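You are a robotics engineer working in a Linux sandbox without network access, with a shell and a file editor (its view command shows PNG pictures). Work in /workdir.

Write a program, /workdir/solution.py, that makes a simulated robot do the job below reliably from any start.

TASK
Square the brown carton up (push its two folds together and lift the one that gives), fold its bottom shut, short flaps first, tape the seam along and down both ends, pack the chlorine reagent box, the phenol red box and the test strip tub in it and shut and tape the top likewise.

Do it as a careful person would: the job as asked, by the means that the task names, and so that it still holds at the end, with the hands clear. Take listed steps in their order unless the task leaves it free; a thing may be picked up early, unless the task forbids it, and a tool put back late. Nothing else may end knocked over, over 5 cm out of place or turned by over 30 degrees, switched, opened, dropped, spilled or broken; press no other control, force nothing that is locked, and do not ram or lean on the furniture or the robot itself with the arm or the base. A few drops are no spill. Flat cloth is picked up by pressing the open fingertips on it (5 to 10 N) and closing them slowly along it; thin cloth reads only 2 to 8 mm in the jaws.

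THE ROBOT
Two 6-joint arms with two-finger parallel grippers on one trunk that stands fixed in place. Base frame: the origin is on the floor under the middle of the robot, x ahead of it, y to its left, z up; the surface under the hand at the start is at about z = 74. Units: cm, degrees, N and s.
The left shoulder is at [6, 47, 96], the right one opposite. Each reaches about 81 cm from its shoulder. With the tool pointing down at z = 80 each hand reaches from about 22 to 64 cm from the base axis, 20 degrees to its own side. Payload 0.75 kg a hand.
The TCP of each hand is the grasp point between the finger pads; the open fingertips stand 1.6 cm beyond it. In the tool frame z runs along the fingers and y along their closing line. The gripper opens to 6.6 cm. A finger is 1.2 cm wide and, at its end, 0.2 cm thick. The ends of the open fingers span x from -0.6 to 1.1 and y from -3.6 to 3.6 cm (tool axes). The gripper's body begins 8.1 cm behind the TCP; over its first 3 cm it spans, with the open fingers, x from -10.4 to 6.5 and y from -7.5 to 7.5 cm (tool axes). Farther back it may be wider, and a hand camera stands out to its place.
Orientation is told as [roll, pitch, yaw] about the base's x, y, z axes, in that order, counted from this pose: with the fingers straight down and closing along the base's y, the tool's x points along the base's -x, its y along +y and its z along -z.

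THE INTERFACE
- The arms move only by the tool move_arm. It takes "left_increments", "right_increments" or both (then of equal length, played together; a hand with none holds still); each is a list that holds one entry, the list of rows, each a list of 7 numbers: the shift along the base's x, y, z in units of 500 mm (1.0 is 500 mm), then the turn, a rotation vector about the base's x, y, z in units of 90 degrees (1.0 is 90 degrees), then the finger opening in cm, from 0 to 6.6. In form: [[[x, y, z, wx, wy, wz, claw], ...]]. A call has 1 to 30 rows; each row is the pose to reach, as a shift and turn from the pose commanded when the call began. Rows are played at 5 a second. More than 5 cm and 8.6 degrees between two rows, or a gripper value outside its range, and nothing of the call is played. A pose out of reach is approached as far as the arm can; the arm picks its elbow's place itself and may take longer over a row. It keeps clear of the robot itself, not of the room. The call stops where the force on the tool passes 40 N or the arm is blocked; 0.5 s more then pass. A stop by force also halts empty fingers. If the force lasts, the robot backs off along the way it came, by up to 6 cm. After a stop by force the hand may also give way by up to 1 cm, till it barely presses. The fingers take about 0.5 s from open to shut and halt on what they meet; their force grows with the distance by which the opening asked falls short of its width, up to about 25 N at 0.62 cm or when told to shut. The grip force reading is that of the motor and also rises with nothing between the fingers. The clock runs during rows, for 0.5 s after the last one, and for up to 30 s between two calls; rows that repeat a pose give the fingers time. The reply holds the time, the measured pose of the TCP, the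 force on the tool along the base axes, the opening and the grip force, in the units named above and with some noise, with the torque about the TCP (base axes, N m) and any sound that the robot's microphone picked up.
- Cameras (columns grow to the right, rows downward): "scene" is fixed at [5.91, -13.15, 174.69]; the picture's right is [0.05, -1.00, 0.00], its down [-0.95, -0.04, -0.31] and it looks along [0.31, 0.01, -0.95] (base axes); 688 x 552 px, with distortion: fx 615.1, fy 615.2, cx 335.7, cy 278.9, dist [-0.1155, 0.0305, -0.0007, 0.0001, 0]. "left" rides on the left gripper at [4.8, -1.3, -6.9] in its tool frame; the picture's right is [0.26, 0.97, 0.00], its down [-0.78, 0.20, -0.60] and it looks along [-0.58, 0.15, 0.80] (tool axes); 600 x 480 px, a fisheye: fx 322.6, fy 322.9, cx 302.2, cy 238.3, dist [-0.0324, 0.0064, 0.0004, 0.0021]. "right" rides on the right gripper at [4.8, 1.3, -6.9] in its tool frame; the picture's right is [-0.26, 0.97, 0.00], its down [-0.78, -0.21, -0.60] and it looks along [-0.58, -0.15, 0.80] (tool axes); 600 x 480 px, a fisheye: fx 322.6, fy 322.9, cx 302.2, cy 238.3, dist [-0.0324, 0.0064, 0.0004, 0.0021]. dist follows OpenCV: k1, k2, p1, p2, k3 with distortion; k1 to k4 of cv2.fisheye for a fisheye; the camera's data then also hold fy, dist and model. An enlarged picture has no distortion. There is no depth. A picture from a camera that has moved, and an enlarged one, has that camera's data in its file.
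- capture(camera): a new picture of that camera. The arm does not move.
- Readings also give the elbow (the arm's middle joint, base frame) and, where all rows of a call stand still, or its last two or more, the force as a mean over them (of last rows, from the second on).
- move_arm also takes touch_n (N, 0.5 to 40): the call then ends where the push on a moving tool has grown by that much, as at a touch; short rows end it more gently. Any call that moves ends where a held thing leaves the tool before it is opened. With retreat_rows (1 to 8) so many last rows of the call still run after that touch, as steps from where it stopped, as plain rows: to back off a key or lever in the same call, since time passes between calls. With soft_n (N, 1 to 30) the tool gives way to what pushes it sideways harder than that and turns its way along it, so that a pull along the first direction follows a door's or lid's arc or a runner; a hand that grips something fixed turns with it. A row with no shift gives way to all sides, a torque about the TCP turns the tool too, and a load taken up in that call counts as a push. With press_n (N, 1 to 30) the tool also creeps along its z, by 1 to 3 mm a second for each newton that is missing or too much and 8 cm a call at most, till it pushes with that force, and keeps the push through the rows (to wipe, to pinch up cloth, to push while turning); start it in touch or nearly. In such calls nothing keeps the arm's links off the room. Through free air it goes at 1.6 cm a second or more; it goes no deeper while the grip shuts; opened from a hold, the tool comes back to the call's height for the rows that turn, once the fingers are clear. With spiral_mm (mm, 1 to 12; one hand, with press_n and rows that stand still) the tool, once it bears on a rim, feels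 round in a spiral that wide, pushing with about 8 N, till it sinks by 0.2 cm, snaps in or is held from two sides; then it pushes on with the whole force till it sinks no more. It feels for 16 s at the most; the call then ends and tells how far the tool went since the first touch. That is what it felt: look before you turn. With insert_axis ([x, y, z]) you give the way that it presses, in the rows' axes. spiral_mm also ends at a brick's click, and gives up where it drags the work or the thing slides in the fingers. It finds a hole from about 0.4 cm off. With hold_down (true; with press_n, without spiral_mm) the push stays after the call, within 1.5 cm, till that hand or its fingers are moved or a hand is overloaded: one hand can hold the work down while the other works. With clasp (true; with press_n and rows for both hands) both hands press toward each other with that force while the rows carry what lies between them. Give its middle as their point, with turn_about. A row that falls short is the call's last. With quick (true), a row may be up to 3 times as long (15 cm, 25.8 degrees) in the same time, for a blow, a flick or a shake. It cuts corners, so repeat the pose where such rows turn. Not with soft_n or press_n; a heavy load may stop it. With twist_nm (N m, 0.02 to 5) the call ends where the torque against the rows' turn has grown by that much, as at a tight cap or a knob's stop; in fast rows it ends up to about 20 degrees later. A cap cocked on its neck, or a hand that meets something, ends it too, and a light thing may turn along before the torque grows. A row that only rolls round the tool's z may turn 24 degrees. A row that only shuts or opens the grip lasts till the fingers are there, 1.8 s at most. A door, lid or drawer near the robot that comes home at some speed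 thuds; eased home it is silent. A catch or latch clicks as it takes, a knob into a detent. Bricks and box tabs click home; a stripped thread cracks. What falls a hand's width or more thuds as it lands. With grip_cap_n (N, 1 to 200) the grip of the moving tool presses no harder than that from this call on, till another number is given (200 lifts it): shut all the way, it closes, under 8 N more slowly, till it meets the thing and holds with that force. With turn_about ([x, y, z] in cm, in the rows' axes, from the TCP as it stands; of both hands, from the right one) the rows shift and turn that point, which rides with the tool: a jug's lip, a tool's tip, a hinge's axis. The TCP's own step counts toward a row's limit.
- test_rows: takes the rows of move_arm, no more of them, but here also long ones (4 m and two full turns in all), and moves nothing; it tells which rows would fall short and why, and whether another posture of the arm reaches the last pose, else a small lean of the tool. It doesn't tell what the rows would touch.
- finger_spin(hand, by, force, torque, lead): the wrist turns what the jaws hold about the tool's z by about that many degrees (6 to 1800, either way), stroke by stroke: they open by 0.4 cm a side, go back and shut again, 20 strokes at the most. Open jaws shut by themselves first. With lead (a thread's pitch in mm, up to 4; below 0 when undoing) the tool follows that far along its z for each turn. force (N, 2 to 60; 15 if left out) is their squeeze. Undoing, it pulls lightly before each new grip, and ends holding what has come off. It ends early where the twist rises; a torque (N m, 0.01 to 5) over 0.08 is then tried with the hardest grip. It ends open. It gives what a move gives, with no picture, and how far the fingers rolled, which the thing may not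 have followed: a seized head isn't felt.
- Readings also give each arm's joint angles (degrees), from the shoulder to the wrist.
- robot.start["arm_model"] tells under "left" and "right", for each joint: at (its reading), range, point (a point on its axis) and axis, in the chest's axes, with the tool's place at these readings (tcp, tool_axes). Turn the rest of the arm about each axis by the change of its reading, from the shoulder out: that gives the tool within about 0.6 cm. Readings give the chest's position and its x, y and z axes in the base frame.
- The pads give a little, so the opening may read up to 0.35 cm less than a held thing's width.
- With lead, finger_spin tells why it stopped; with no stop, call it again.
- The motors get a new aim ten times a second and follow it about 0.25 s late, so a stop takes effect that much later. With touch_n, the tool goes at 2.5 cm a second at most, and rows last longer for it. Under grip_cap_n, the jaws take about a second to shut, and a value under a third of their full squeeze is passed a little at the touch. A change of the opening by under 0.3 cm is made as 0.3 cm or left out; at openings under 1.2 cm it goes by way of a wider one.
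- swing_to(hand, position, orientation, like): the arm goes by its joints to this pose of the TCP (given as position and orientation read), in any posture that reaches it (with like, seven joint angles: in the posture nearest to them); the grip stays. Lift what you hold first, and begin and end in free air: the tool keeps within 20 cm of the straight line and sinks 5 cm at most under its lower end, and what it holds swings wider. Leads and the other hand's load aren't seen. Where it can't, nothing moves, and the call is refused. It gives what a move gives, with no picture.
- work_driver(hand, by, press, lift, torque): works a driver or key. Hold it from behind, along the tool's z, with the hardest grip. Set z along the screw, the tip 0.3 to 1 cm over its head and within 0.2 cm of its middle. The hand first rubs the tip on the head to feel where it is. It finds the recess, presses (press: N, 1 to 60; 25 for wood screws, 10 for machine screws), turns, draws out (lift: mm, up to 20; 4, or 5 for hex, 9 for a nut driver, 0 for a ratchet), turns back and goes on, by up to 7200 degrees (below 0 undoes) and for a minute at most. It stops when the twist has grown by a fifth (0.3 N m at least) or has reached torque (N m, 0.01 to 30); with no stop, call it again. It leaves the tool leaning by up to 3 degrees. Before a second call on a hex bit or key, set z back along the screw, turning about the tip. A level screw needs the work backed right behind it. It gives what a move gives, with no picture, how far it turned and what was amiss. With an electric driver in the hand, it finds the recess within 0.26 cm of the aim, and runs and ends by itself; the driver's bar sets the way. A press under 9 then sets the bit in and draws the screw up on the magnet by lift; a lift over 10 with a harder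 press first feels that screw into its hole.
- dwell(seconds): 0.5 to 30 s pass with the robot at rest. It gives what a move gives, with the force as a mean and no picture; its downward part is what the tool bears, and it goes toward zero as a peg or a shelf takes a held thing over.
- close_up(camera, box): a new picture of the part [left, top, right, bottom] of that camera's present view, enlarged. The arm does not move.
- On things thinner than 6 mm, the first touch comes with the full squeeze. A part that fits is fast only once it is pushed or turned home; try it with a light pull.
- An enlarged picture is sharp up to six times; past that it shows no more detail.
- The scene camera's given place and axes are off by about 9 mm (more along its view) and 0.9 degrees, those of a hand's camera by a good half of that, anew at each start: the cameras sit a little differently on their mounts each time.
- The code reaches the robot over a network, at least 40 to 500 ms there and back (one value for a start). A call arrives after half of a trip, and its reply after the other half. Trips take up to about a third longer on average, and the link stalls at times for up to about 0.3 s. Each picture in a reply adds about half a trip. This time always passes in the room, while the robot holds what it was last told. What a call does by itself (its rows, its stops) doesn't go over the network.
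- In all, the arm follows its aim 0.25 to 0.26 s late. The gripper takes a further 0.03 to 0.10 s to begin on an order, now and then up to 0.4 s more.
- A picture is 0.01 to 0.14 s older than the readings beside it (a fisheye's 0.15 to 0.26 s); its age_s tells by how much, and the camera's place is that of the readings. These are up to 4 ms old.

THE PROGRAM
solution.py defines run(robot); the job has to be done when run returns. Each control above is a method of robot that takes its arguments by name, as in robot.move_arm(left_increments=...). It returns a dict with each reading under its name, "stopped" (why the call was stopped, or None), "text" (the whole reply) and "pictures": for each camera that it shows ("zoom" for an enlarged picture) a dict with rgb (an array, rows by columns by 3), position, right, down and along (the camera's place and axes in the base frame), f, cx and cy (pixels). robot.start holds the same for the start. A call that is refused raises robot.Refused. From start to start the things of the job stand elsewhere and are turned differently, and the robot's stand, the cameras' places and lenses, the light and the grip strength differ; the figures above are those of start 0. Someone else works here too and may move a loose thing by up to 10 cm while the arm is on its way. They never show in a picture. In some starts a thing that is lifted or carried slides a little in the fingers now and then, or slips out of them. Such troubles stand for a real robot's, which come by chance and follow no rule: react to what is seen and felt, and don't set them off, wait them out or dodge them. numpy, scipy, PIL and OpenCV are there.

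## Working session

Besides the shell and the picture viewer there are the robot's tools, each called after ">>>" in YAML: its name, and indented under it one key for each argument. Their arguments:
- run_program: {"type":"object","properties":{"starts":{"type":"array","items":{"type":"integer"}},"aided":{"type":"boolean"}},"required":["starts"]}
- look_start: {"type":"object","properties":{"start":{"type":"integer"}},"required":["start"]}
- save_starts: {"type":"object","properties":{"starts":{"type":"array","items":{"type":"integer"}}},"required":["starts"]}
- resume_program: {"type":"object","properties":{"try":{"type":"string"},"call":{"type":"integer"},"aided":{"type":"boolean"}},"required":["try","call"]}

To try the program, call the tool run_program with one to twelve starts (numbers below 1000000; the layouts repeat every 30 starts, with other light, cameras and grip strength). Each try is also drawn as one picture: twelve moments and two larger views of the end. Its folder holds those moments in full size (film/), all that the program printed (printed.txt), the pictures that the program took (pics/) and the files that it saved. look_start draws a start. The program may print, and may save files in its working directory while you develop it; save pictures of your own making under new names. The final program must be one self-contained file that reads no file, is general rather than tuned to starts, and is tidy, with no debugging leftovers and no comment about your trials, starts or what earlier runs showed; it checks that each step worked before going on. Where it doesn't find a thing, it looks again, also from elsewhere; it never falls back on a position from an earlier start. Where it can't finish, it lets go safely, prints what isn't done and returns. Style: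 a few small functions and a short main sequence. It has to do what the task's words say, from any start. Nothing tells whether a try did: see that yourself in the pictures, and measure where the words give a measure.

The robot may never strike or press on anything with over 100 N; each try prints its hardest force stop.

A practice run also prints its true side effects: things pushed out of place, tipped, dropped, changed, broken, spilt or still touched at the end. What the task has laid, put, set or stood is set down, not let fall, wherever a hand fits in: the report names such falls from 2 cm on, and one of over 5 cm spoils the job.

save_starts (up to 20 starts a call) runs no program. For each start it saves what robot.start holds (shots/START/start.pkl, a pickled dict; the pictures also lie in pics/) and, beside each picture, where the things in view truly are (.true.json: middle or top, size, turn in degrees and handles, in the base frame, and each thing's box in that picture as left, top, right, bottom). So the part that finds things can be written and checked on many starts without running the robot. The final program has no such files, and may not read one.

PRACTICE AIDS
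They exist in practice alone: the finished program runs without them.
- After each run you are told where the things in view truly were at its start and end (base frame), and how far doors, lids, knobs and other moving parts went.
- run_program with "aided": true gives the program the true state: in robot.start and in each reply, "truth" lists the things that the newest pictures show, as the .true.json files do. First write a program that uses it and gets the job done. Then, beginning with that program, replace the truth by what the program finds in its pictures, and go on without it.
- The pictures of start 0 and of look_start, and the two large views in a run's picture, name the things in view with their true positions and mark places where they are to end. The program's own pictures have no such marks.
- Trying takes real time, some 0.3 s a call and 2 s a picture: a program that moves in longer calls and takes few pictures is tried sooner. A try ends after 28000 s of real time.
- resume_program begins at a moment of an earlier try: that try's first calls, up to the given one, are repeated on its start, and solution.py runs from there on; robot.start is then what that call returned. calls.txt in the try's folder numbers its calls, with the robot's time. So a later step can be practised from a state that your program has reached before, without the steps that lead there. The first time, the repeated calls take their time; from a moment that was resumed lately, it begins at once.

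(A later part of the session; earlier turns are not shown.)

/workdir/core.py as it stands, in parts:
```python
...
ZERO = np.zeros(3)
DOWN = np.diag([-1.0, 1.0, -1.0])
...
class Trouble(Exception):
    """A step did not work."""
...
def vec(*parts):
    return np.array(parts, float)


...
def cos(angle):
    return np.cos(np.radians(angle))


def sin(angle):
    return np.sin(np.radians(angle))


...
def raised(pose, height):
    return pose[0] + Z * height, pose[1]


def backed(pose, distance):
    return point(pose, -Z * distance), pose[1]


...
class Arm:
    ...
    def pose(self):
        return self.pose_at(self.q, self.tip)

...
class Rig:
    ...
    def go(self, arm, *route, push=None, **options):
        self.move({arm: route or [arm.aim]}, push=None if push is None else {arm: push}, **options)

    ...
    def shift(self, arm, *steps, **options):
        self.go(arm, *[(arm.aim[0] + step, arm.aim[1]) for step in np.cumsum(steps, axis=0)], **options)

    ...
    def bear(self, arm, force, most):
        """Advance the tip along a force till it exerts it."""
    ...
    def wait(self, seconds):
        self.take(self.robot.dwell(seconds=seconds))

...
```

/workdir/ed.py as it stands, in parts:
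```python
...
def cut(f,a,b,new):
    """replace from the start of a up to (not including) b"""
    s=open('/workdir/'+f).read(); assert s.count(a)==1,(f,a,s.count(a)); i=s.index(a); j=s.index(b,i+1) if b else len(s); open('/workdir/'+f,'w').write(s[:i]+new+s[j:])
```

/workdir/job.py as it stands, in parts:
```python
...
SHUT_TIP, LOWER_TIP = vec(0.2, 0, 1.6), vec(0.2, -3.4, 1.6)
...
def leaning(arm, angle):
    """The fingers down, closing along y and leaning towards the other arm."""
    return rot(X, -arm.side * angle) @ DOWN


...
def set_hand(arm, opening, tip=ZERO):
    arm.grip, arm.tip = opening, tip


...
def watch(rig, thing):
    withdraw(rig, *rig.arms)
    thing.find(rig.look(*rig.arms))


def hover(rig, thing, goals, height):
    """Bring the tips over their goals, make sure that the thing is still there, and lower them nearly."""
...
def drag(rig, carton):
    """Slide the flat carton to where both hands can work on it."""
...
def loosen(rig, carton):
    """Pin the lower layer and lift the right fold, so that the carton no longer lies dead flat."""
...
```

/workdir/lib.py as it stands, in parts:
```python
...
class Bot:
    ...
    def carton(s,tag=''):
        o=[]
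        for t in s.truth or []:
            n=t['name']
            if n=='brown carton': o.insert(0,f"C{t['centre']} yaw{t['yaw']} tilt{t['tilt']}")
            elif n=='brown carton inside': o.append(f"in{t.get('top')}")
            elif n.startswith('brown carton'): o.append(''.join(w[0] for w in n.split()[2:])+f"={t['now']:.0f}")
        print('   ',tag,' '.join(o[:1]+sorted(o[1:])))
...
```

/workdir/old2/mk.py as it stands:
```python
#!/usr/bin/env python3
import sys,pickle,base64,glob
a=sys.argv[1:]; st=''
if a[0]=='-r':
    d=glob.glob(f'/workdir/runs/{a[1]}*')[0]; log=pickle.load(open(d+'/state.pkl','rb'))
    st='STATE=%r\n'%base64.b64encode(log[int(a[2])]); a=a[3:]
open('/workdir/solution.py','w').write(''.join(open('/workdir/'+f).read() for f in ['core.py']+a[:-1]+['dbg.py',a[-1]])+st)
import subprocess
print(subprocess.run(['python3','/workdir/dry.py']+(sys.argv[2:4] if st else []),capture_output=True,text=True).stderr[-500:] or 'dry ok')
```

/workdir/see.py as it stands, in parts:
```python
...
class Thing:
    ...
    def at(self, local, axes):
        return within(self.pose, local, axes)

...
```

```bash
cd /workdir && cat job.py
```

```text
# ---------------------------------------------------------------- common moves

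WORK = vec(40, -2, 84)
SHUT_TIP, LOWER_TIP = vec(0.2, 0, 1.6), vec(0.2, -3.4, 1.6)
BODY = box((-10.4, -7.5, -14), (6.5, 7.5, -8.1))  # of the gripper, in the tool's frame


def leaning(arm, angle):
    """The fingers down, closing along y and leaning towards the other arm."""
    return rot(X, -arm.side * angle) @ DOWN


def fits(arm, pose):
    """Whether the TCP can take this pose with the gripper clear of the table and of the robot's base."""
    x, _, z = point(pose, BODY).T
    return arm.reaches(pose) and z.min() > TABLE + 2 and ((x > 19.5) | (z > 84.2)).all()


def aimed(arm, target, axes, distance):
    """The pose from which a hand's camera sees a target clear of the fingers."""
    sight = axes @ unit([-0.25, 0.08 * arm.side, 1])
    return target - sight * distance - axes @ vec(4.8, -1.3 * arm.side, -6.9), axes


def set_hand(arm, opening, tip=ZERO):
    arm.grip, arm.tip = opening, tip


def rise(rig, *arms, height=101):
    """Take the hands straight up, as far as they reach."""
    routes = {}
    for arm in arms:
        poses = [raised(arm.aim, lift) for lift in np.arange(0, height - arm.aim[0][2], 1)]
        routes[arm] = [arm.aim, *filter(arm.reaches, poses)][-1:]
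    rig.move(routes, push=dict.fromkeys(arms, ZERO))


def withdraw(rig, *arms):
    """Take empty hands up and to the places from where they watch the work."""
    rise(rig, *arms)
    for arm in arms:
        set_hand(arm, OPEN)
    rig.swing({arm: aimed(arm, WORK, leaning(arm, 48), 46) for arm in arms}, hold=2)
    for arm in arms:
        arm.resync()


def watch(rig, thing):
    withdraw(rig, *rig.arms)
    thing.find(rig.look(*rig.arms))


def hover(rig, thing, goals, height):
    """Bring the tips over their goals, make sure that the thing is still there, and lower them nearly."""
    rig.swing({arm: raised(goal, height) for arm, goal in goals.items()}, hold=2)
    if not thing.stayed(rig.look(*rig.arms)):
        raise Trouble(f"the {thing.name} was moved")
    rig.move({arm: [raised(goal, 1.5)] for arm, goal in goals.items()}, hold=1)
    rig.settle(*goals)


def survey(rig, arm, place, leans, known=(), distance=38):
    """Pictures of a place on the table with the hand leaning forward and inward, the known things left out."""
    views = []
    for forward, inward in leans:
        pose = aimed(arm, vec(*place, TABLE), rot(Y, -forward) @ leaning(arm, inward), distance)
        if fits(arm, pose):
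            rig.swing({arm: pose}, hold=2)
            views += rig.look(arm)
    for view, other in product(views, known):
        view.ignore(other)
    return views


def search(rig, arm, thing, places, known=()):
    """Look for a thing from one place after another, and then at it from all sides."""
    leans = [(0, 25), (0, 55), (35, 10), (0, -5)]
    for lean, place in product(leans, places):
        with suppress(Trouble):
            thing.find(survey(rig, arm, place, [lean], known))
            return thing.find(survey(rig, arm, thing.x[:2], leans, known))
    raise Trouble(f"the {thing.name} is nowhere to be seen")


# ---------------------------------------------------------------- getting ready

ARM_ERRORS = vec(*[0.35] * 6, 0.6, 0.6, 0.6, 2, 2, 2, 0.5, 0.5, 0.5)
SIGHTS = [(0, 0, -110), (-20, 60, -110), (20, 60, -110), (35, 60, -110), (20, 30, -55), (-20, 60, -55),
          (0, 60, 55), (-20, 30, 55), (0, 0, 55), (-20, 60, 110), (20, 30, 110), (35, 30, 110)]
SLOTS = [vec(x, y) for y in (16, 26, 18, 24, 21) for x in (27, 54)]  # places that no work on the carton comes near
ITEM_AREA = [(42, 16), (34, 24), (50, 4), (50, 28), (34, 2)]


def park(rig, *arms):
    for arm in arms:
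        set_hand(arm, OPEN)
    rig.swing({arm: (vec(30, 52 * arm.side, 104), leaning(arm, 20)) for arm in arms}, hold=2)


def calibrate(rig, carton):
    """Learn where the cameras and the joints' zeros truly are from pictures of the flat carton."""
    park(rig, *rig.arms)
    views = [view for y in (-30, -18, -6) for view in survey(rig, rig.right, (36, y), [(0, 25)], distance=46)]
    carton.x = carton.guesses(views)[0]
    park(rig, rig.right)
    middle, views = point(carton.pose, carton.middle), []
    for arm in rig.arms:
        for forward, inward, roll in SIGHTS:
            axes = rot(Y, -forward) @ leaning(arm, inward) @ rot(Z, roll * arm.side)
            poses = [aimed(arm, middle, axes, distance) for distance in (30, 38, 46, 56)]
            for pose in [pose for pose in poses if pose[0][0] > 26 and pose[0][2] > 89 and fits(arm, pose)][:1]:
                rig.swing({arm: pose}, hold=2)
                views += rig.look(arm)
        park(rig, arm)

    def shape(x):
        rig.left.errors, rig.right.errors = np.split(x[3:], 2)
        return lying_shape([*x[:3], 2])

    _, guess = climb(views, carton.model, vec(*carton.x[:3], 2), vec(2, 2, 8, 0))
    x, support = fit(views, Model(shape, (CARD,), 0), np.r_[guess[:3], np.zeros(30)],
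                     np.r_[5, 5, 8, ARM_ERRORS, ARM_ERRORS], (50, 40, 30, 30, 20, 20, 12, 12, 8, 5, 3, 3))
    shape(x if support > 0.7 else 0 * x)
    if support <= 0.7:
        raise Trouble("the pictures of the carton do not agree")
    carton.x = vec(*x[:3], 2)


def pick(rig, arm, item, hold):
    """Take an item in the hand; hold is the TCP's pose in the item's frame."""
    set_hand(arm, OPEN)
    rig.swing({arm: backed(item.at(*hold), 12)}, hold=2)
    if item.find(rig.look(arm)) > 2:
        raise Trouble(f"the {item.name} was moved")
    rig.go(arm, backed(item.at(*hold), 5), hold=1)
    rig.settle(arm)
    rig.go(arm, item.at(*hold), speed=1.5, hold=1)
    rig.clench(arm, 0, 10)
    check_held(arm, item)


def check_held(arm, item):
    if abs(arm.width - item.width) > 0.8:
        raise Trouble(f"the {item.name} is not in the hand")


def put(rig, arm, item, hold, place):
    """Lower the item in the hand onto its place and let go."""
    pose = within(place, *hold)
    rig.go(arm, raised(pose, 2), hold=1)
    rig.settle(arm)
    check_held(arm, item)
    rig.go(arm, pose, speed=1, hold=1)
    rig.clench(arm, min(OPEN, item.width + 1.6))
    item.x = vec(*place[0][:2], heading(place[1][:, 0]))


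def ways_to_move(arm, item, spots, things):
    """The grips, most upright first, that take an item to one of the free spots, and its pose there."""
    outward, room = unit((item.pose[0] - arm.shoulder) * (1, 1, 0)), vec(item.length / 2 + 1, 4.6)
    free = [spot for spot in spots if all(thing.clears(spot, room) for thing in things if thing is not item)]
    if item.round:
        item.x[2] = heading(outward)
    yaws = arm.side * vec(-30, -60, -90) if item.round else (0, 180)
    for tilt, flip, spot, yaw in product(range(0, 56, 5), (0, 180), free, yaws):
        lean = rot(np.cross(outward, Z) @ item.pose[1], tilt)
        hold, place = (Z * (item.height - 0.4), lean @ rot(Z, flip) @ DOWN), on_table(*spot, yaw)
        ends = item.at(*hold), within(place, *hold)
        if abs(arm.solve(ends[1])[5]) < 120 and all(
                fits(arm, pose) and arm.reaches(raised(pose, 6), backed(pose, 12)) for pose in ends):
            yield arm, item, hold, place


def clear_table(rig, carton, items):
    """Set the items aside, each in a slot and lengthwise. What the left hand cannot reach, the right one passes."""
    for item in items:
        search(rig, rig.left, item, ITEM_AREA, [carton])
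    for _ in range(7):
        loose, things = [item for item in items if not item.stowed()], [carton, *items]
        if not loose:
            return
        ways = chain(*[ways_to_move(rig.left, item, SLOTS, things) for item in loose],
                     *[ways_to_move(rig.right, item, item.x[:2] + vec((-8, 8), (-3, 9), (-11, 3)), things)
                       for item in loose])
        for arm, item, hold, place in islice(ways, 1):
            park(rig, rig.left if arm is rig.right else rig.right)
            pick(rig, arm, item, hold)
            rig.shift(arm, Z * 6)
            rig.swing({arm: raised(within(place, *hold), 6)}, speed=3)
            put(rig, arm, item, hold, place)
            set_hand(arm, OPEN)
            rig.go(arm, backed(arm.aim, 12), hold=2)
            item.find(rig.look(arm))
    raise Trouble("the items cannot be set aside")


def drag(rig, carton):
    """Slide the flat carton to where both hands can work on it."""
    def finger(arm, pose, height=0.8):
        return within(pose, (0, 10 * arm.side - 4, height), leaning(arm, 15 + 15 * arm.side))

    goal = vec(44.2, -1, -2)
    for _ in range(6):
        watch(rig, carton)
        lack = goal - carton.x[:3]
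        if (np.abs(lack) < (1.1, 2, 5)).all():
            return
        end = goal + np.clip(lack, (-0.3, -0.8, -4), (0.3, 0.8, 4))  # the fingers trail
        stations = on_table(end[0], min(carton.x[1], end[1]), end[2]), on_table(*end)
        arms = [arm for arm in rig.arms if arm.reaches(*[finger(arm, pose, 9) for pose in (carton.pose, *stations)])]
        for arm in arms:
            set_hand(arm, 0 if arm is rig.left else OPEN, SHUT_TIP)
        hover(rig, carton, {arm: finger(arm, carton.pose) for arm in arms}, 8)
        for arm in arms:
            rig.bear(arm, -Z * 6, 3)
        rig.move({arm: [finger(arm, pose, arm.aim[0][2] - TABLE) for pose in stations] for arm in arms},
                 speed=1.2, hold=2)
    raise Trouble("the carton does not slide into place")


# ---------------------------------------------------------------- squaring up

def loosen(rig, carton):
    """Pin the lower layer and lift the right fold, so that the carton no longer lies dead flat."""
    left, right = rig.arms
    for arm in rig.arms:
        set_hand(arm, OPEN, LOWER_TIP)
    hover(rig, carton, {left: carton.at((-13.8, 4, 0), rot(Y, -35) @ rot(Z, -90) @ DOWN),
                        right: carton.at((-8.5, -28, 0), leaning(right, 42))}, 10)
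    across, along, _ = carton.pose[1].T
    for arm in rig.arms:
        rig.bear(arm, -Z * 3, 3)
        rig.shift(arm, Z * (0.6 if arm is left else 0.2), push=ZERO, hold=1)
        rig.settle(arm)
    rig.shift(left, across * 2, speed=0.5, hold=1)
    rig.bear(left, -Z * 6, 2)
    rig.shift(right, along * 3.5, speed=0.7, hold=1)
    start, axes = right.aim
    arc = [(start + (along * (1 - cos(angle)) + Z * sin(angle)) * 15, axes) for angle in (0, 10, 20, 30)]
    rig.go(right, *arc, speed=1, hold=10)
    rig.go(right, *arc[::-1], (start - along * 4.5 + Z * 0.3, axes), speed=1.5)
    rig.shift(left, Z * 1.2 - across * 0.6, Z * 6 - across, push=ZERO)


def push_folds(rig, carton, farthest):
    """Stop the left fold, take the right one between the fingers, and lead it up and past square, for it springs back."""
    def corner(angle, radius):
        place = vec(0, -10.5 - radius * cos(angle), 0.35 + radius * sin(angle))
        return carton.at(place, leaning(right, 90 - max(42, angle / 2 + 5)))

    left, right = rig.arms
    first = np.clip(carton.x[3], 9, 88)
    set_hand(left, 0, SHUT_TIP)
    set_hand(right, 3)
    hover(rig, carton, {left: carton.at((0, 11.9, 0), leaning(left, 45)),
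                        right: raised(backed(corner(first, 15.8), 4), -1.5)}, 8)
    rig.bear(left, -Z * 3, 3)
    rig.go(right, *[corner(angle, 15.6) for angle in np.linspace(first, 88, 9)], corner(88, 15), speed=1)
    rig.shift(left, carton.pose[1] @ (0, 2, 3), carton.pose[1] @ (0, 12, 14), push=ZERO)
    rig.go(right, *[corner(angle, 15.2) for angle in np.linspace(95, farthest, 6)], speed=1, hold=1)
    rig.wait(5)
    rig.go(right, *[corner(angle, 15.8) for angle in np.linspace(farthest, 85, 6)], speed=1.5)
    rig.go(right, backed(right.aim, 5))


def square(rig, carton):
    farthest = 128
    for _ in range(8):
        watch(rig, carton)
        if carton.x[3] > 86:
            return
        if carton.x[3] < 5.5:
            drag(rig, carton)
            loosen(rig, carton)
        else:
            push_folds(rig, carton, farthest)
            farthest, carton.x[3] = min(farthest + 5, 135), 88
    raise Trouble("the carton does not stay square")


# ---------------------------------------------------------------- turning the carton

ON_FLAPS, ON_BOTTOM = 17.7, 10.5  # the heights of the upper hinges
ACROSS, ALONG = vec(39, 0, 0), vec(40, -2, -90)  # where the carton is worked on, by the way its seam runs


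def roll(rig, carton, half, start, end):
    """Clasp the carton between the fingertips of both hands, lift it, roll it about y and set it down.

    start and end hold the point between the hands, the yaw, the roll and the tilt of the fingers.
    """
    def hand(arm, x, y, z, yaw, angle, tilt, out=0):
        axes = rot(Y, angle) @ np.column_stack([-Z, X * arm.side, -Y * arm.side]) @ rot(Y, tilt)
        return within((vec(x, y, z), rot(Z, yaw)), Y * arm.side * (half + out), axes)

    def check_clasp():
        if (rig.right.error - rig.left.error)[1] > 1.4:
            raise Trouble("the carton is not between the hands")

    for arm in rig.arms:
        set_hand(arm, 5, SHUT_TIP)
    hover(rig, carton, {arm: hand(arm, *start, 2.5) for arm in rig.arms}, 10)
    rig.both(hand, [(*start, 2.5), (*start, 0.8)], speed=1)
    rig.both(hand, [start], push={arm: -Y * arm.side * 4 for arm in rig.arms}, hold=2)
    check_clasp()
    aloft = np.linspace(start, end, 13)
    aloft[:, 2] = TABLE + 18.5
    rig.both(hand, aloft, speed=1.5)
    check_clasp()
    rig.both(hand, [end], speed=0.8, hold=2)
    rig.both(hand, [(*end, 1)], push=dict.fromkeys(rig.arms, ZERO))
    rig.both(hand, [(*end, 5)], speed=1.5)


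def stand(rig, carton):
    """Stand the lying carton on its top flaps."""
    watch(rig, carton)
    if not carton.hinge:
        middle = point(carton.pose, (0, 0.1 - 10 * cos(carton.x[3]), 10))
        roll(rig, carton, 11.35, (*middle, carton.x[2], 0, 5), (ACROSS[0] + 2.15, ACROSS[1], TABLE + 12.4, 0, 90, 0))
        carton.stands(*ACROSS, ON_FLAPS)


def swivel(rig, carton, goal):
    """Take the carton by a long flap and bring it round to the goal."""
    arm, hold = rig.left, (vec(-WIDTH / 2, 0, carton.hinge + FLAP - 1.7), rot(Z, 90) @ DOWN)
    for _ in range(4):
        watch(rig, carton)
        if (np.abs(carton.x[:3] - goal) < (1.5, 2, 5)).all():
            return
        set_hand(arm, 5)
        hover(rig, carton, {arm: carton.at(*hold)}, 5.5)
        rig.go(arm, carton.at(*hold), speed=1.5)
        rig.clench(arm, 0, 15)
        way = [within(on_table(*x), *hold) for x in np.linspace(carton.x[:3], goal, 7)]
        rig.go(arm, *[raised(pose, 0.6) for pose in way], way[-1], speed=1.5, hold=2)
        rig.clench(arm, 5)
        carton.x[:3] = goal
    raise Trouble("the carton does not turn into place")


# ---------------------------------------------------------------- folding

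def fold_short_flaps(rig, carton):
    """Bend both short flaps far down into the carton and hold them there, so that they come to rest level."""
    def finger(arm, inward, height):
        axes = leaning(arm, 5) @ rot(Z, -45 * arm.side)
        return carton.facing((0, arm.side * (LENGTH / 2 - inward), height - 0.4), axes)

    for _ in range(3):
        swivel(rig, carton, ACROSS)
        if min(carton.x[3:5]) > 55:
            return
        for arm in rig.arms:
            set_hand(arm, 0, SHUT_TIP)
        hover(rig, carton, {arm: finger(arm, -2.5, 4) for arm in rig.arms}, 10)
        arc = [(4 * sin(angle), 4 * cos(angle)) for angle in range(-30, 121, 15)]
        rig.both(finger, [*arc, (2.5, -4), (1.8, -4.8)], speed=1, hold=1)
        rig.wait(25)
        rig.both(finger, [(3.5, -3), (3, 4), (0, 10)], speed=1.5)
        carton.x[3:5] = 88
    raise Trouble("the short flaps do not stay down")


def fold_long_flaps(rig, carton):
    """Bend the long flaps down one after the other, each against the other hand, and hold them there."""
    def finger(arm, *places):
        inward, height = places[arm is rig.left]
        return carton.facing((0, arm.side * (7.85 - inward), 0.2 + height), leaning(arm, 45))

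    arc = [(0.3, 4.6), (1.5, 4.5), (3, 4.3), (4.3, 3.8), (5, 2.8), (5, 1.5), (4.7, 0.2)]
    brace = [0.3, 1, 1.7, 2, 1.7, 1, 0.3]
    swivel(rig, carton, ALONG)
    for _ in range(3):
        if min(carton.x[5:]) > 30:
            return
        for arm in rig.arms:
            set_hand(arm, OPEN, vec(0.2, -3.3 * arm.side, 1.6))
        start = (-2.5, 4.6), (-2.5, 3)
        hover(rig, carton, {arm: finger(arm, *start) for arm in rig.arms}, 10)
        rig.both(finger, [start, *[(place, (more, 3)) for place, more in zip(arc, brace)],
                          *[((4.7 + more, 0.2), place) for place, more in zip(arc, brace)]], speed=0.7, hold=1)
        rig.wait(25)
        rig.both(finger, [(place, place) for place in ((3.5, 2), (2, 5), (-4, 9))], speed=1.5)
        carton.x[5:] = 48
        watch(rig, carton)
    raise Trouble("the long flaps do not stay down")


def work(rig, carton, items, gun):
    return [("find the carton", calibrate, carton),
            ("set the items aside", clear_table, carton, items),
            ("slide the carton into place", drag, carton),
            ("square the carton up", square, carton),
            ("stand the carton bottom up", stand, carton),
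            ("fold the short bottom flaps", fold_short_flaps, carton),
            ("fold the long bottom flaps", fold_long_flaps, carton)]
```

```bash
cd /workdir && cat main.py dbg.py mk.py dry.py ed.py lg tr_ off.py an25.py
```

```text
def recover(rig):
    """Let go and get clear."""
    for arm in rig.arms:
        with suppress(Trouble):
            rig.clench(arm, OPEN)
            rig.go(arm, backed(arm.aim, 2.5), push=ZERO)
    with suppress(Trouble):
        withdraw(rig, *rig.arms)


def attempt(rig, step, *things):
    """Do a step, and begin it anew where it fails."""
    for remaining in (3, 2, 1, 0):
        try:
            return step(rig, *things)
        except Trouble:
            recover(rig)
            if not remaining:
                raise


def run(robot):
    rig = Rig(robot)
    steps = work(rig, Carton(), contents(), tape_gun())
    for i, (_, step, *things) in enumerate(steps):
        try:
            attempt(rig, step, *things)
        except (Trouble, robot.Refused) as trouble:
            print(f"Stopped, because {trouble}. Not done:", "; ".join(name for name, *_ in steps[i:]))
            return

# ---- dev harness
import pickle, base64, time, traceback, sys
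from PIL import Image
np.set_printoptions(precision=2,suppress=True,linewidth=200)
class D: known={}; fresh=set(); base=0; calls=0; log={}; last=None; t=0; finds=0; heard=[]; shots=0
LOG=sys.stdout if 'dry' in __import__('os').getcwd() else open('log.txt','w')
def say(*a): print(f'[{D.base+D.calls}]',' '.join(' '.join(str(x) for x in a).split()).replace('[ ','[').replace('. ',' ').replace('.]',']').replace(' ]',']'),file=LOG,flush=True)
class Spy:
    def __init__(s,r): s.r=r; s.start=r.start; s.Refused=r.Refused; s.see(r.start)
    def see(s,r):
        if 'truth' in r: D.known.update({t['name']:t for t in r['truth']}); D.fresh={t['name'] for t in r['truth']}
        if 'left_position' in r: D.last={k:v for k,v in r.items() if k!='pictures'}
        h=[l[7:] for l in r.get('text','').split('\n') if l.startswith('heard')]; D.heard+=h
        if r.get('stopped'): say('STOP',r['stopped'][:130])
        elif ' short' in r.get('text',''): say('TEXT',[l[:200] for l in r['text'].split('\n') if 'short' in l])
    def __getattr__(s,n):
        def f(**k):
            r=getattr(s.r,n)(**k); D.calls+=1
            if D.calls>globals().get('CAP',1e9): say('CAP'); raise SystemExit
            s.see(r); return r
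        return f
def flaps():
    fl={}
    for n,t in D.known.items():
        n=n.split()
        if n[0]=='brown' and 'now' in t:
            k=''.join(w[0] for w in n[2:]); fl['W' if k[1]=='w' else k[:2]]=180-t['now'] if k=='bw' else t['now']
    return ' '.join(f'{k}={v:.0f}' for k,v in sorted(fl.items()) if abs(v)>0.7)
def true_x(th):
    t=D.known.get({'carton':'brown carton','tape gun':'blue tape gun'}.get(th.name,th.name))
    if not t: return None
    if th.name!='carton': return vec(*t['centre'][:2],t['yaw'])
    if len(th.x)==4: return vec(*t['centre'][:2],t['yaw']+90)
    l,r=(D.known.get(f'brown carton {s} wall') for s in ('left','right'))
    if l and r:
        l,r=vec(*l['centre']),vec(*r['centre']); return vec(*(l+r)[:2]/2,th.x[2]+wrap(heading(l-r)-90-th.x[2],180))
def line(tag='',*arms):
    o=tag
    for a in arms: o+=f" {a.name[0].upper()}{a.pose[0].round(1)} e{a.error.round(1)} F{np.round(D.last[a.name+'_force'])}"+(f" w{a.width}" if a.grip<6.6 else '')
    t=D.known.get('brown carton'); h=D.heard[:]; D.heard.clear()
    say(o,f"C{t['centre']} y{t['yaw']:.0f} t{t['tilt']}" if t else '',flaps(),h or '')
def keep(file,views,**k):
    pickle.dump(dict(views=[(dict(v.lens,rgb=cv2.imencode('.jpg',v.lens['rgb'],[1,95])[1]),v.arm.name,v.q,v.arm.errors) for v in views],whites={v.arm.name:v.arm.whites[:15] for v in views},known=D.known,**k),open(file+'.pkl','wb'))
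_fit=fit
def fit(*a,**k):
    x,D.support=_fit(*a,**k)
    D.fitx=x; D.best=max(getattr(D,'best',0),D.support)
    if len(x)>20: say('calib',D.support.round(2),len(a[0]),'L',x[3:18].round(1),'R',x[18:].round(1)); keep('calib',a[0])
    return x,D.support
_find=Thing.find
def find(th,views,*a,**k):
    x0=th.x.copy(); n=f'f{D.base+D.calls:04d}'; keep(n,views,name=th.name,x=x0,hinge=getattr(th,'hinge',None)); D.best=0
    try: r=_find(th,views,*a,**k)
    except Trouble: say('NOT FOUND',th.name,round(float(D.best),2),true_x(th)); raise
    t=true_x(th); d='?' if t is None else np.r_[th.x[:2]-t[:2],0 if 'tub' in th.name else wrap(th.x[2]-t[2])].round(1)
    say('find',th.name[:6],''.join(v.arm.name[0] for v in views),th.x.round(1),'err',d,f's{D.best:.2f} moved {r:.1f}',flaps() if th.name=='carton' else ''); return r
Thing.find=find
_stayed=Thing.stayed
def stayed(th,views):
    keep(f'f{D.base+D.calls:04d}',views,name=th.name,x=th.x,hinge=getattr(th,'hinge',None)); r=_stayed(th,views)
    if not r or D.support<0.7: say('stayed',r,round(float(D.support),2),(D.fitx-th.x).round(1))
    return r
Thing.stayed=stayed
_recover=recover
def recover(rig):
    e=sys.exc_info()[1]; say('TROUBLE',e,[f.name for f in traceback.extract_tb(e.__traceback__)][1:4] if e else ''); line('',*rig.arms)
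    if globals().get('STRICT'): raise SystemExit
    _recover(rig)
_play=Rig.play
def play(rig,tracks,*a,**k):
    for arm,rows in tracks.items():
        for q in rows:
            if (q<JOINT_RANGE[:,0]-3).any() or (q>JOINT_RANGE[:,1]+3).any(): say('RANGE',arm.name,q.round(0),[f.name for f in traceback.extract_stack()][-5:-1]); break
    _play(rig,tracks,*a,**k); st=traceback.extract_stack(); fs=[f for f in st if f.name in TRACE]
    if fs and 'brown carton' in D.known and not any(f.name in ('withdraw','swing','settle','rise') for f in st):
        f=fs[-1]; c=D.things[0]; t=true_x(c); P=c.pose; o=f'{f.name[:6]}:{(f.line or "")[4:22]}|'
        for arm in tracks: o+=f" {arm.name[0].upper()}{((arm.pose[0]-P[0])@P[1]).round(2)} e{(arm.error@P[1]).round(1)} F{np.round(D.last[arm.name+'_force'])}"+(f" w{arm.width}" if arm.grip<6.6 else '')
        h=D.heard[:]; D.heard.clear(); tt=D.known['brown carton']
        say(o,'C',np.r_[((vec(*t[:2],74)-P[0])@P[1])[:2],wrap(t[2]-c.x[2])].round(1) if t is not None else '',f"z{tt['centre'][2]} t{tt['tilt']}",flaps(),h or '')
Rig.play=play; TRACE=()
def snap(rig,c,name=None,at=None,half=90):
    v=rig.look(c)[0]; p=v.lens
    if at is not None:
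        u,w=v.project(vec(*at)); H,W=p['rgb'].shape[:2]; hv=half*H/W; u=np.clip(u,half,W-half); w=np.clip(w,hv,H-hv)
        p=rig.robot.close_up(camera=c.name,box=[int(u-half),int(w-hv),int(u+half),int(w+hv)])['pictures']['zoom']
    if name is None: name=f'a{D.shots:02d}'; D.shots+=1
    Image.fromarray(p['rgb']).save(name+'.png'); keep(name,[v]); return v
def mark(rig,things,tag):
    st=([{k:v for k,v in o.__dict__.items() if k not in('model','robot','stand','left','right','arms')} for o in (rig.left,rig.right,rig,*things)],D.known,D.base+D.calls,D.last)
    D.log[tag]=pickle.dumps(st); pickle.dump(D.log,open('state.pkl','wb'))
def run(robot):
    st=pickle.loads(base64.b64decode(STATE)) if 'STATE' in globals() else None
    if st and 'left_position' not in robot.start: robot.start=dict(st[3],**robot.start)
    robot=Spy(robot); rig=Rig(robot); carton,items,gun=Carton(),contents(),tape_gun(); things=[carton,*items,gun]
    if st:
        for o,d in zip((rig.left,rig.right,rig,*things),[d for d in st[0] if set(d)!={'errors'}]): o.__dict__.update(d)
        D.known,D.base=st[1],st[2]
        if len(carton.x)>4: carton.model=standing(carton.hinge)
    D.rig,D.things=rig,things
    steps=work(rig,carton,items,gun)
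    try:
        for i,(name,step,*args) in enumerate(steps):
            if i<FIRST: continue
            mark(rig,things,i); say(f'== {i} {name} t={D.last["clock"]:.0f}')
            if i>LAST: break
            attempt(rig,step,*args)
        else: mark(rig,things,len(steps)); say(f'== end t={D.last["clock"]:.0f}')
        if 'extra' in globals(): extra(rig,carton,items,gun)
    except Trouble as e: say('GAVE UP',e)
    except SystemExit: pass
    except Exception:
        if LOG is sys.stdout: raise
        say('CRASH',traceback.format_exc()[-900:]); print('crash')
#!/usr/bin/env python3
"""mk.py [-r TRY STEP] [-l LAST] [-s] [extra.py]"""
import sys,pickle,base64,glob,subprocess
a=sys.argv[1:]; tail='FIRST,LAST=0,99\n'; first=0; last=99; st=''; ex=''; dry=[]
while a:
    k=a.pop(0)
    if k=='-r':
        d=glob.glob(f'/workdir/runs/{a.pop(0)}*')[0]; tag=a.pop(0); tag=int(tag) if tag.isdigit() else tag; b=pickle.load(open(d+'/state.pkl','rb'))[tag]
        first=tag if isinstance(tag,int) else 99; st+='STATE=%r\n'%base64.b64encode(b); print('resume',d.split('/')[-1],'call',pickle.loads(b)[2]); dry=[d.split('start')[-1]]
    elif k=='-l': last=int(a.pop(0))
    elif k=='-t': st+='TRACE=%r\n'%a.pop(0).split(',')
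    elif k=='-c': st+='CAP=%d\n'%int(a.pop(0))
    elif k=='-s': st+='STRICT=1\n'
    else: ex+=open(k).read()
src=''.join(open('/workdir/'+f).read() for f in ('core.py','see.py','job.py','main.py','dbg.py'))+ex+f'FIRST,LAST={first},{last}\n'+st
open('/workdir/solution.py','w').write(src)
r=subprocess.run(['python3','/workdir/dry.py']+dry,capture_output=True,text=True); print(r.stdout[-1500:],r.stderr[-1200:])
"""Runs solution.py against a mock that only follows the commands."""
import sys,pickle,glob,os,io,json,contextlib,numpy as np,runpy
os.makedirs('/tmp/dry',exist_ok=True); os.chdir('/tmp/dry')
for s in (sys.argv[1:] or ['12']):
    g=runpy.run_path('/workdir/solution.py'); g=g['run'].__globals__; vec=g['vec']
    st=pickle.load(open(f'/workdir/shots/{int(s)%30}/start.pkl','rb')); known=json.load(open('/workdir/v/layouts.json'))[str(int(s)%30)]
    class Mock:
        Refused=ZeroDivisionError
        def __init__(s): s.start=dict(st,truth=[])
        def __getattr__(s,n):
            def f(**k):
                for v in (k.get('left_increments'),k.get('right_increments')):
                    if v:
                        a=np.vstack([np.zeros(7),v[0]]); r=g['Rotation'].from_rotvec(a[:,3:6]*90,degrees=True)
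                        assert np.linalg.norm(np.diff(a[:,:3],axis=0),axis=1).max()*50<5 and np.degrees((r[1:]*r[:-1].inv()).magnitude()).max()<8.6,'row too long'
                return dict(s.start,stopped=None,text='',pictures=dict(st['pictures'],zoom=st['pictures']['scene']))
            return f
    rd=g['Arm'].read
    def read(s,r):
        if not hasattr(s,'joints'): return rd(s,r)
        s.q=s.joints; s.width=s.grip or getattr(g['D'],'width',0)
    g['Arm'].read=read
    def find(th,views,*a,**k):
        if not th.x[:2].any(): th.x[:3]=known[th.name]
        if hasattr(th,'width'): g['D'].width=th.width
        if th.name=='carton' and len(th.x)==4 and g['D'].calls>getattr(g['D'],'bore',1e9): th.x[:3]=44.2,-1,-2
        import traceback
        if th.name=='carton' and len(th.x)==4 and th.x[3]<6 and 'square' in [f.name for f in traceback.extract_stack()]:
            g['D'].sq=getattr(g['D'],'sq',0)+1
            if g['D'].sq>3: th.x[3]=10
        return 0
    g['Thing'].find=find
    g['Thing'].stayed=lambda *a:True
    def guesses(th,views): find(th,views); return [th.x]
    g['Thing'].guesses=guesses
    def bear(rig,arm,force,most,**k): rig.go(arm,push=force); g['D'].bore=g['D'].calls
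    g['Rig'].bear=bear
    g['Rig'].look=lambda s,*c:[]
    g['fit']=lambda v,m,x,*a,**k:(np.array(x,float),1)
    g['keep']=lambda *a,**k:0; g['snap']=lambda *a,**k:0; g['STRICT']=1
    if os.path.exists('/workdir/dry_extra.py'): exec(open('/workdir/dry_extra.py').read())
    o=io.StringIO()
    g['LOG']=o
    try:
        with contextlib.redirect_stdout(o): g['run'](Mock())
    finally:
        L=o.getvalue().split('\n'); bad=[l for l in L if any(w in l for w in ('CRASH','RANGE','TROUBLE','GAVE','CLEAR'))]
        print(s,'dry',[l for l in L if '==' in l][-1:],*bad[:5],sep='\n ' if bad else ' ')
def sub(f,a,b):
    s=open('/workdir/'+f).read(); assert s.count(a)==1,(f,a,s.count(a)); open('/workdir/'+f,'w').write(s.replace(a,b))
def cut(f,a,b,new):
    """replace from the start of a up to (not including) b"""
    s=open('/workdir/'+f).read(); assert s.count(a)==1,(f,a,s.count(a)); i=s.index(a); j=s.index(b,i+1) if b else len(s); open('/workdir/'+f,'w').write(s[:i]+new+s[j:])
#!/bin/bash
# lg RUN [from-step] [n]
for d in runs/$1*; do echo "#### $d"; grep -v '|' $d/log.txt | cut -c1-150 | awk -v s="== ${2:-2} " 'index($0,s){p=1} p||/TROUB|NOT|stayed|STOP|TEXT/' | head -${3:-36}; done
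#!/bin/bash
# tr_ RUN from to
awk -F'[][]' -v a=$2 -v b=$3 '$2>=a && $2<=b' runs/$1*/log.txt | cut -c1-${4:-170}
exec(open('/workdir/core.py').read()); exec(open('/workdir/see.py').read())
import pickle,glob,json,time
from PIL import Image,ImageDraw
np.set_printoptions(precision=2,suppress=True,linewidth=170)
def shot(s): return pickle.load(open(f'/workdir/shots/{s}/start.pkl','rb'))
def pk(run,name): return pickle.load(open(glob.glob(f'/workdir/runs/{run}*/{name}.pkl')[0],'rb'))
def truth(s):
    k={}
    for f in glob.glob(f'/workdir/shots/{s}/pics/*.true.json'): k.update({t['name']:t for t in json.load(open(f))['things']})
    return k
_s=shot(12); L=Arm('left',_s); R=Arm('right',_s)
def Q(a,pose): return a.solve(pose).round(0),bool(a.reaches(pose))
def overlay(v,model,x,crop=True,size=500,reach=3):
    P=edge_points(model.shape(x)); i,n,w,_=v.match(model,P,reach); px=v.project(P).reshape(-1,2); p=px[i]
    lo=np.clip(px.min(0)-15,0,None) if crop else vec(0,0); hi=np.minimum(px.max(0)+15,v.hidden.shape[::-1]) if crop else vec(*v.hidden.shape[::-1])
    d=max(20,(hi-lo).max()); k=size/d; lo=lo.astype(int)
    im=Image.fromarray(v.lens['rgb']).transform((size,size),Image.AFFINE,(1/k,0,lo[0],0,1/k,lo[1]),Image.BICUBIC); D=ImageDraw.Draw(im)
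    for a,ww in zip(p,w):
        a=(a+.5-lo)*k; D.ellipse([a[0]-1.3,a[1]-1.3,a[0]+1.3,a[1]+1.3],fill=(0,255,0) if abs(ww)<2.5 else (255,0,0))
    return im
def sheet(ims,cols=4,out='/workdir/v/m.jpg'):
    w,h=ims[0].size; W=Image.new('RGB',(w*min(cols,len(ims)),h*((len(ims)+cols-1)//cols)))
    for i,im in enumerate(ims): W.paste(im,(i%cols*w,i//cols*h))
    W.save(out,quality=90)
def views_of(run,name):
    d=pk(run,name); C={'left':Arm('left',_s),'right':Arm('right',_s)}; V=[]
    for lens,n,q,e in d['views']:
        if n=='scene': continue
        C[n].q=q; C[n].errors=e; C[n].whites=list(d.get('whites',{}).get(n,C[n].whites)); V.append(View(dict(lens,rgb=cv2.imdecode(lens['rgb'],1)),C[n]))
    return V,d
from off import *
import sys
AE=vec(*[0.35]*6,.6,.6,.6,2,2,2,.5,.5,.5); rng=np.random.default_rng(0)
for run in ('070_start28','069_start28','070_start5','070_start12'):
    V,d=views_of(run,'calib'); t=d['known']['brown carton']; arms={v.arm.name:v.arm for v in V}
    def shape(x):
        arms['left'].errors,arms['right'].errors=np.split(x[3:],2); return lying_shape([*x[:3],2])
    T=vec(*t['centre'][:2],t['yaw']+90); G=rng.normal(0,1,(5,3))*(4,4,6)
    for reaches in ((40,30,20,12,8,5,3,3),(50,40,30,30,20,20,12,12,8,8,5,3,3)):
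        t0=time.time(); print(run,[round(float(fit(V,Model(shape,(CARD,),0),np.r_[T+g,np.zeros(30)],np.r_[5,5,8,AE,AE],reaches)[1]),2) for g in G],round(time.time()-t0))
```

```bash
cd /workdir && python3 - <<'E'
from ed import *
cut('job.py','def push_folds(','# ---------------------------------------------------------------- turning','''def stop_left_fold(rig, carton, ready):
    """Set the left fingers against the left fold, and bring the right ones to the pose that is given."""
    set_hand(rig.left, 0, SHUT_TIP)
    hover(rig, carton, {rig.left: carton.at((0, 11.9, 0), leaning(rig.left, 45)), rig.right: raised(ready, -1.5)}, 8)
    rig.bear(rig.left, -Z * 3, 3)


def clear_left_fold(rig, carton):
    rig.shift(rig.left, carton.pose[1] @ (0, 2, 3), carton.pose[1] @ (0, 12, 14), push=ZERO)


def push_folds(rig, carton):
    """Push the two folds together, and lift the right one as it gives."""
    def finger(angle, out=0):
        place = vec(0, -9.7 - out - 15.2 * cos(angle), max(0.9, 15.2 * sin(angle) - 1.2))
        return carton.at(place, DOWN)

    set_hand(rig.right, 0, SHUT_TIP)
    stop_left_fold(rig, carton, finger(carton.x[3], 3))
    rig.go(rig.right, *map(finger, np.linspace(carton.x[3], 80, 12)), speed=0.8, hold=1)
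    rig.wait(4)
    rig.go(rig.right, *[finger(angle, out) for angle, out in ((70, 0.5), (55, 1.5), (45, 3), (45, 8))], speed=1.5)
    clear_left_fold(rig, carton)
    carton.x[3] = 45


def overbend(rig, carton, farthest):
    """Take the right fold between the fingers and lead it past square, for it springs back."""
    def corner(angle, radius):
        place = vec(0, -10.5 - radius * cos(angle), 0.35 + radius * sin(angle))
        return carton.at(place, leaning(right, 90 - max(42, angle / 2 + 5)))

    right, first = rig.right, min(carton.x[3], 88)
    set_hand(right, 2.4)
    stop_left_fold(rig, carton, backed(corner(first, 15.6), 4))
    rig.go(right, *[corner(angle, 15.4) for angle in np.linspace(first, 88, 7)], corner(88, 15), speed=1)
    clear_left_fold(rig, carton)
    rig.go(right, *[corner(angle, 15.2) for angle in np.linspace(95, farthest, 6)], speed=1, hold=1)
    rig.wait(5)
    rig.go(right, *[corner(angle, 15.8) for angle in np.linspace(farthest, 85, 6)], speed=1.5)
    rig.go(right, backed(right.aim, 5))
    carton.x[3] = 88


def square(rig, carton):
    farthest = 128
    for _ in range(9):
        watch(rig, carton)
        if carton.x[3] > 86:
            return
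        if carton.x[3] < 5.5:
            drag(rig, carton)
            loosen(rig, carton)
        elif carton.x[3] < 28:
            push_folds(rig, carton)
        else:
            overbend(rig, carton, farthest)
            farthest = min(farthest + 5, 135)
    raise Trouble("the carton does not stay square")


''')
E
python3 mk.py -r 071_start12 3 -s -c 330 -t push_folds,overbend,roll,swivel,fold_short_flaps,fold_long_flaps; cat dry_extra.py; ls runs | tail -5
```

```text
resume 071_start12 call 140
12
 dry
 ['[232] == end t=0']
 [184] CLEAR carton left ['overbend', 'stop_left_fold', 'hover', 'swing'] [44.9 12 83.1]
 
_pl=g['_play']
def pl(rig,tracks,*a,**k):
    import traceback
    who=[f.name for f in traceback.extract_stack()]
    if 'swing' in who:
      for arm,rows in tracks.items():
        for q in rows:
            pose=arm.pose_at(q); P=np.vstack([g['point'](pose,g['BODY']),g['point'](pose,[[0,3.4,1.6],[0,-3.4,1.6]])]); x,y,z=P.T
            lim=79.5 if 'calibrate' in who else 79.2
            if z.min()<lim or ((x<19)&(z<84.2)).any() or ((x>61)&(y<10)&(z<75+(x-59)*1.3)).any():
                g['say']('CLEAR',arm.name,who[-5:-2],pose[0].round(1),z.min().round(1),x.min().round(1),x.max().round(1)); break
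    return _pl(rig,tracks,*a,**k)
g['_play']=pl

_pl2=g['_play']
def pl2(rig,tracks,*a,**k):
    import traceback
    who=[f.name for f in traceback.extract_stack()]; c=g['D'].things[0]
    if 'swing' in who and c.x[:2].any():
      B=c.model.shape(c.x).reshape(-1,3); Bl=(B-c.pose[0])@c.pose[1]; lo,hi=Bl.min(0)-0.8,Bl.max(0)+0.8
      for arm,rows in tracks.items():
        for q in rows:
            pose=arm.pose_at(q); w=arm.grip/2+0.2
            P=np.vstack([g['point'](pose,g['edge_points'](g['BODY'][None]).reshape(-1,3)),g['point'](pose,[[0,s*w,z] for s in(1,-1) for z in (1.6,-2,-5)])]); P=(P-c.pose[0])@c.pose[1]
            if ((P>lo)&(P<hi)).all(1).any(): g['say']('CLEAR carton',arm.name,who[-6:-2],pose[0].round(1)); break
    return _pl2(rig,tracks,*a,**k)
g['_play']=pl2
070_start28
070_start5
071_start12
071_start28
071_start5
```

>>> resume_program:
  try: "071_start12"
  call: 140
  aided: true

```text
start 12: the program ran to its end; ended at 445 s after 104 calls; force stops 0; side effects: none; picture: runs/072_start12/film.png
truly, at the start (base frame, cm): brown carton middle [36.0, -4.1, 74.2], turned -78.0 degrees; chlorine reagent box middle [42.6, 20.5, 75.7], turned -34.0 degrees; brown carton inside top [31.6, -5.0, 81.8], turned -78.0 degrees; phenol red box middle [31.6, 26.9, 75.5], turned 141.0 degrees; test strip tub middle [55.7, 16.3, 76.2], turned -112.0 degrees; brown carton left bottom flap middle [26.9, -2.5, 74.8], turned to 0.0 degrees (shut 90.0, open 0.0); brown carton left top flap middle [43.5, 1.1, 74.8], turned to 0.0 degrees (shut 90.0, open 0.0); brown carton front bottom flap middle [27.3, -6.0, 74.2], turned to 0.0 degrees (shut 90.0, open 0.0); brown carton left wall middle [35.2, -0.7, 74.8], turned to 2.0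 degrees (shut 90.0, open 0.0); brown carton back bottom flap middle [30.5, -20.6, 75.1], turned to 0.0 degrees (shut 90.0, open 0.0); brown carton back wall middle [39.2, -18.7, 75.1], turned to 178.0 degrees (shut 90.0, open 0.0); brown carton front top flap middle [44.7, -2.2, 74.2], turned to 0.0 degrees (shut 90.0, open 0.0); brown carton back top flap middle [47.9, -16.8, 75.1], turned to 0.0 degrees (shut 90.0, open 0.0)
truly, at the end (base frame, cm): brown carton middle [41.9, 1.1, 74.2], turned -81.0 degrees; chlorine reagent box middle [27.8, 16.3, 75.7], turned 0.0 degrees; phenol red box middle [27.8, 26.1, 75.5], turned -180.0 degrees; test strip tub middle [55.7, 19.0, 76.2], turned -113.0 degrees; brown carton left wall middle [40.3, 11.2, 81.8], turned to 82.5 degrees (shut 90.0, open 0.0); brown carton left bottom flap middle [31.9, 9.8, 81.8], turned to 0.9 degrees (shut 90.0, open 0.0); brown carton right bottom flap middle [35.4, -12.1, 81.8], turned to 1.2 degrees (shut 90.0, open 0.0); brown carton back bottom flap middle [33.4, -2.2, 89.5], turned to -0.8 degrees (shut 90.0, open 0.0); brown carton back wall middle [42.2, -0.8, 89.4], turned to 97.5 degrees (shut 90.0, open 0.0); brown carton left top flap middle [48.7, 12.5, 81.8], turned to 0.3 degrees (shut 90.0, open 0.0); brown carton right wall middle [43.8, -10.9, 81.8], turned to 82.5 degrees (shut 90.0, open 0.0); brown carton back top flap middle [51.0, 0.6, 89.4], turned to 0.0 degrees (shut 90.0, open 0.0); brown carton right top flap middle [52.2, -9.5, 81.8], turned to -0.0 degrees (shut 90.0, open 0.0); blue tape gun middle [39.7, -50.7, 76.9], turned 2.0 degrees; brown carton front bottom flap middle [33.1, -0.3, 74.2], turned to 0.0 degrees (shut 90.0, open 0.0)
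truly, parts that move: brown carton left bottom flap turns from 90 (shut) to 0 (open) degrees: 0 at the start, 0 to 1.8 on the way, 0.9 at the end; brown carton left top flap turns from 90 (shut) to 0 (open) degrees: 0 at the start, 0 to 0.3 on the way, 0.3 at the end; brown carton front bottom flap turns from 90 (shut) to 0 (open) degrees: 0 at the start, -0.4 to 0 on the way, 0 at the end; brown carton left wall turns from 90 (shut) to 0 (open) degrees: 2 at the start, 2 to 133.2 on the way, 82.5 at the end; brown carton back bottom flap turns from 90 (shut) to 0 (open) degrees: 0 at the start, -0.8 to 0 on the way, -0.8 at the end; brown carton back wall turns from 90 (shut) to 0 (open) degrees: 178 at the start, 46.8 to 178 on the way, 97.5 at the end; brown carton front top flap turns from 90 (shut) to 0 (open) degrees: 0 at the start, 0 to 0.5 on the way, 0.5 at the end; brown carton back top flap turns from 90 (shut) to 0 (open) degrees: 0 at the start, 0 to 0 on the way, 0 at the end
```

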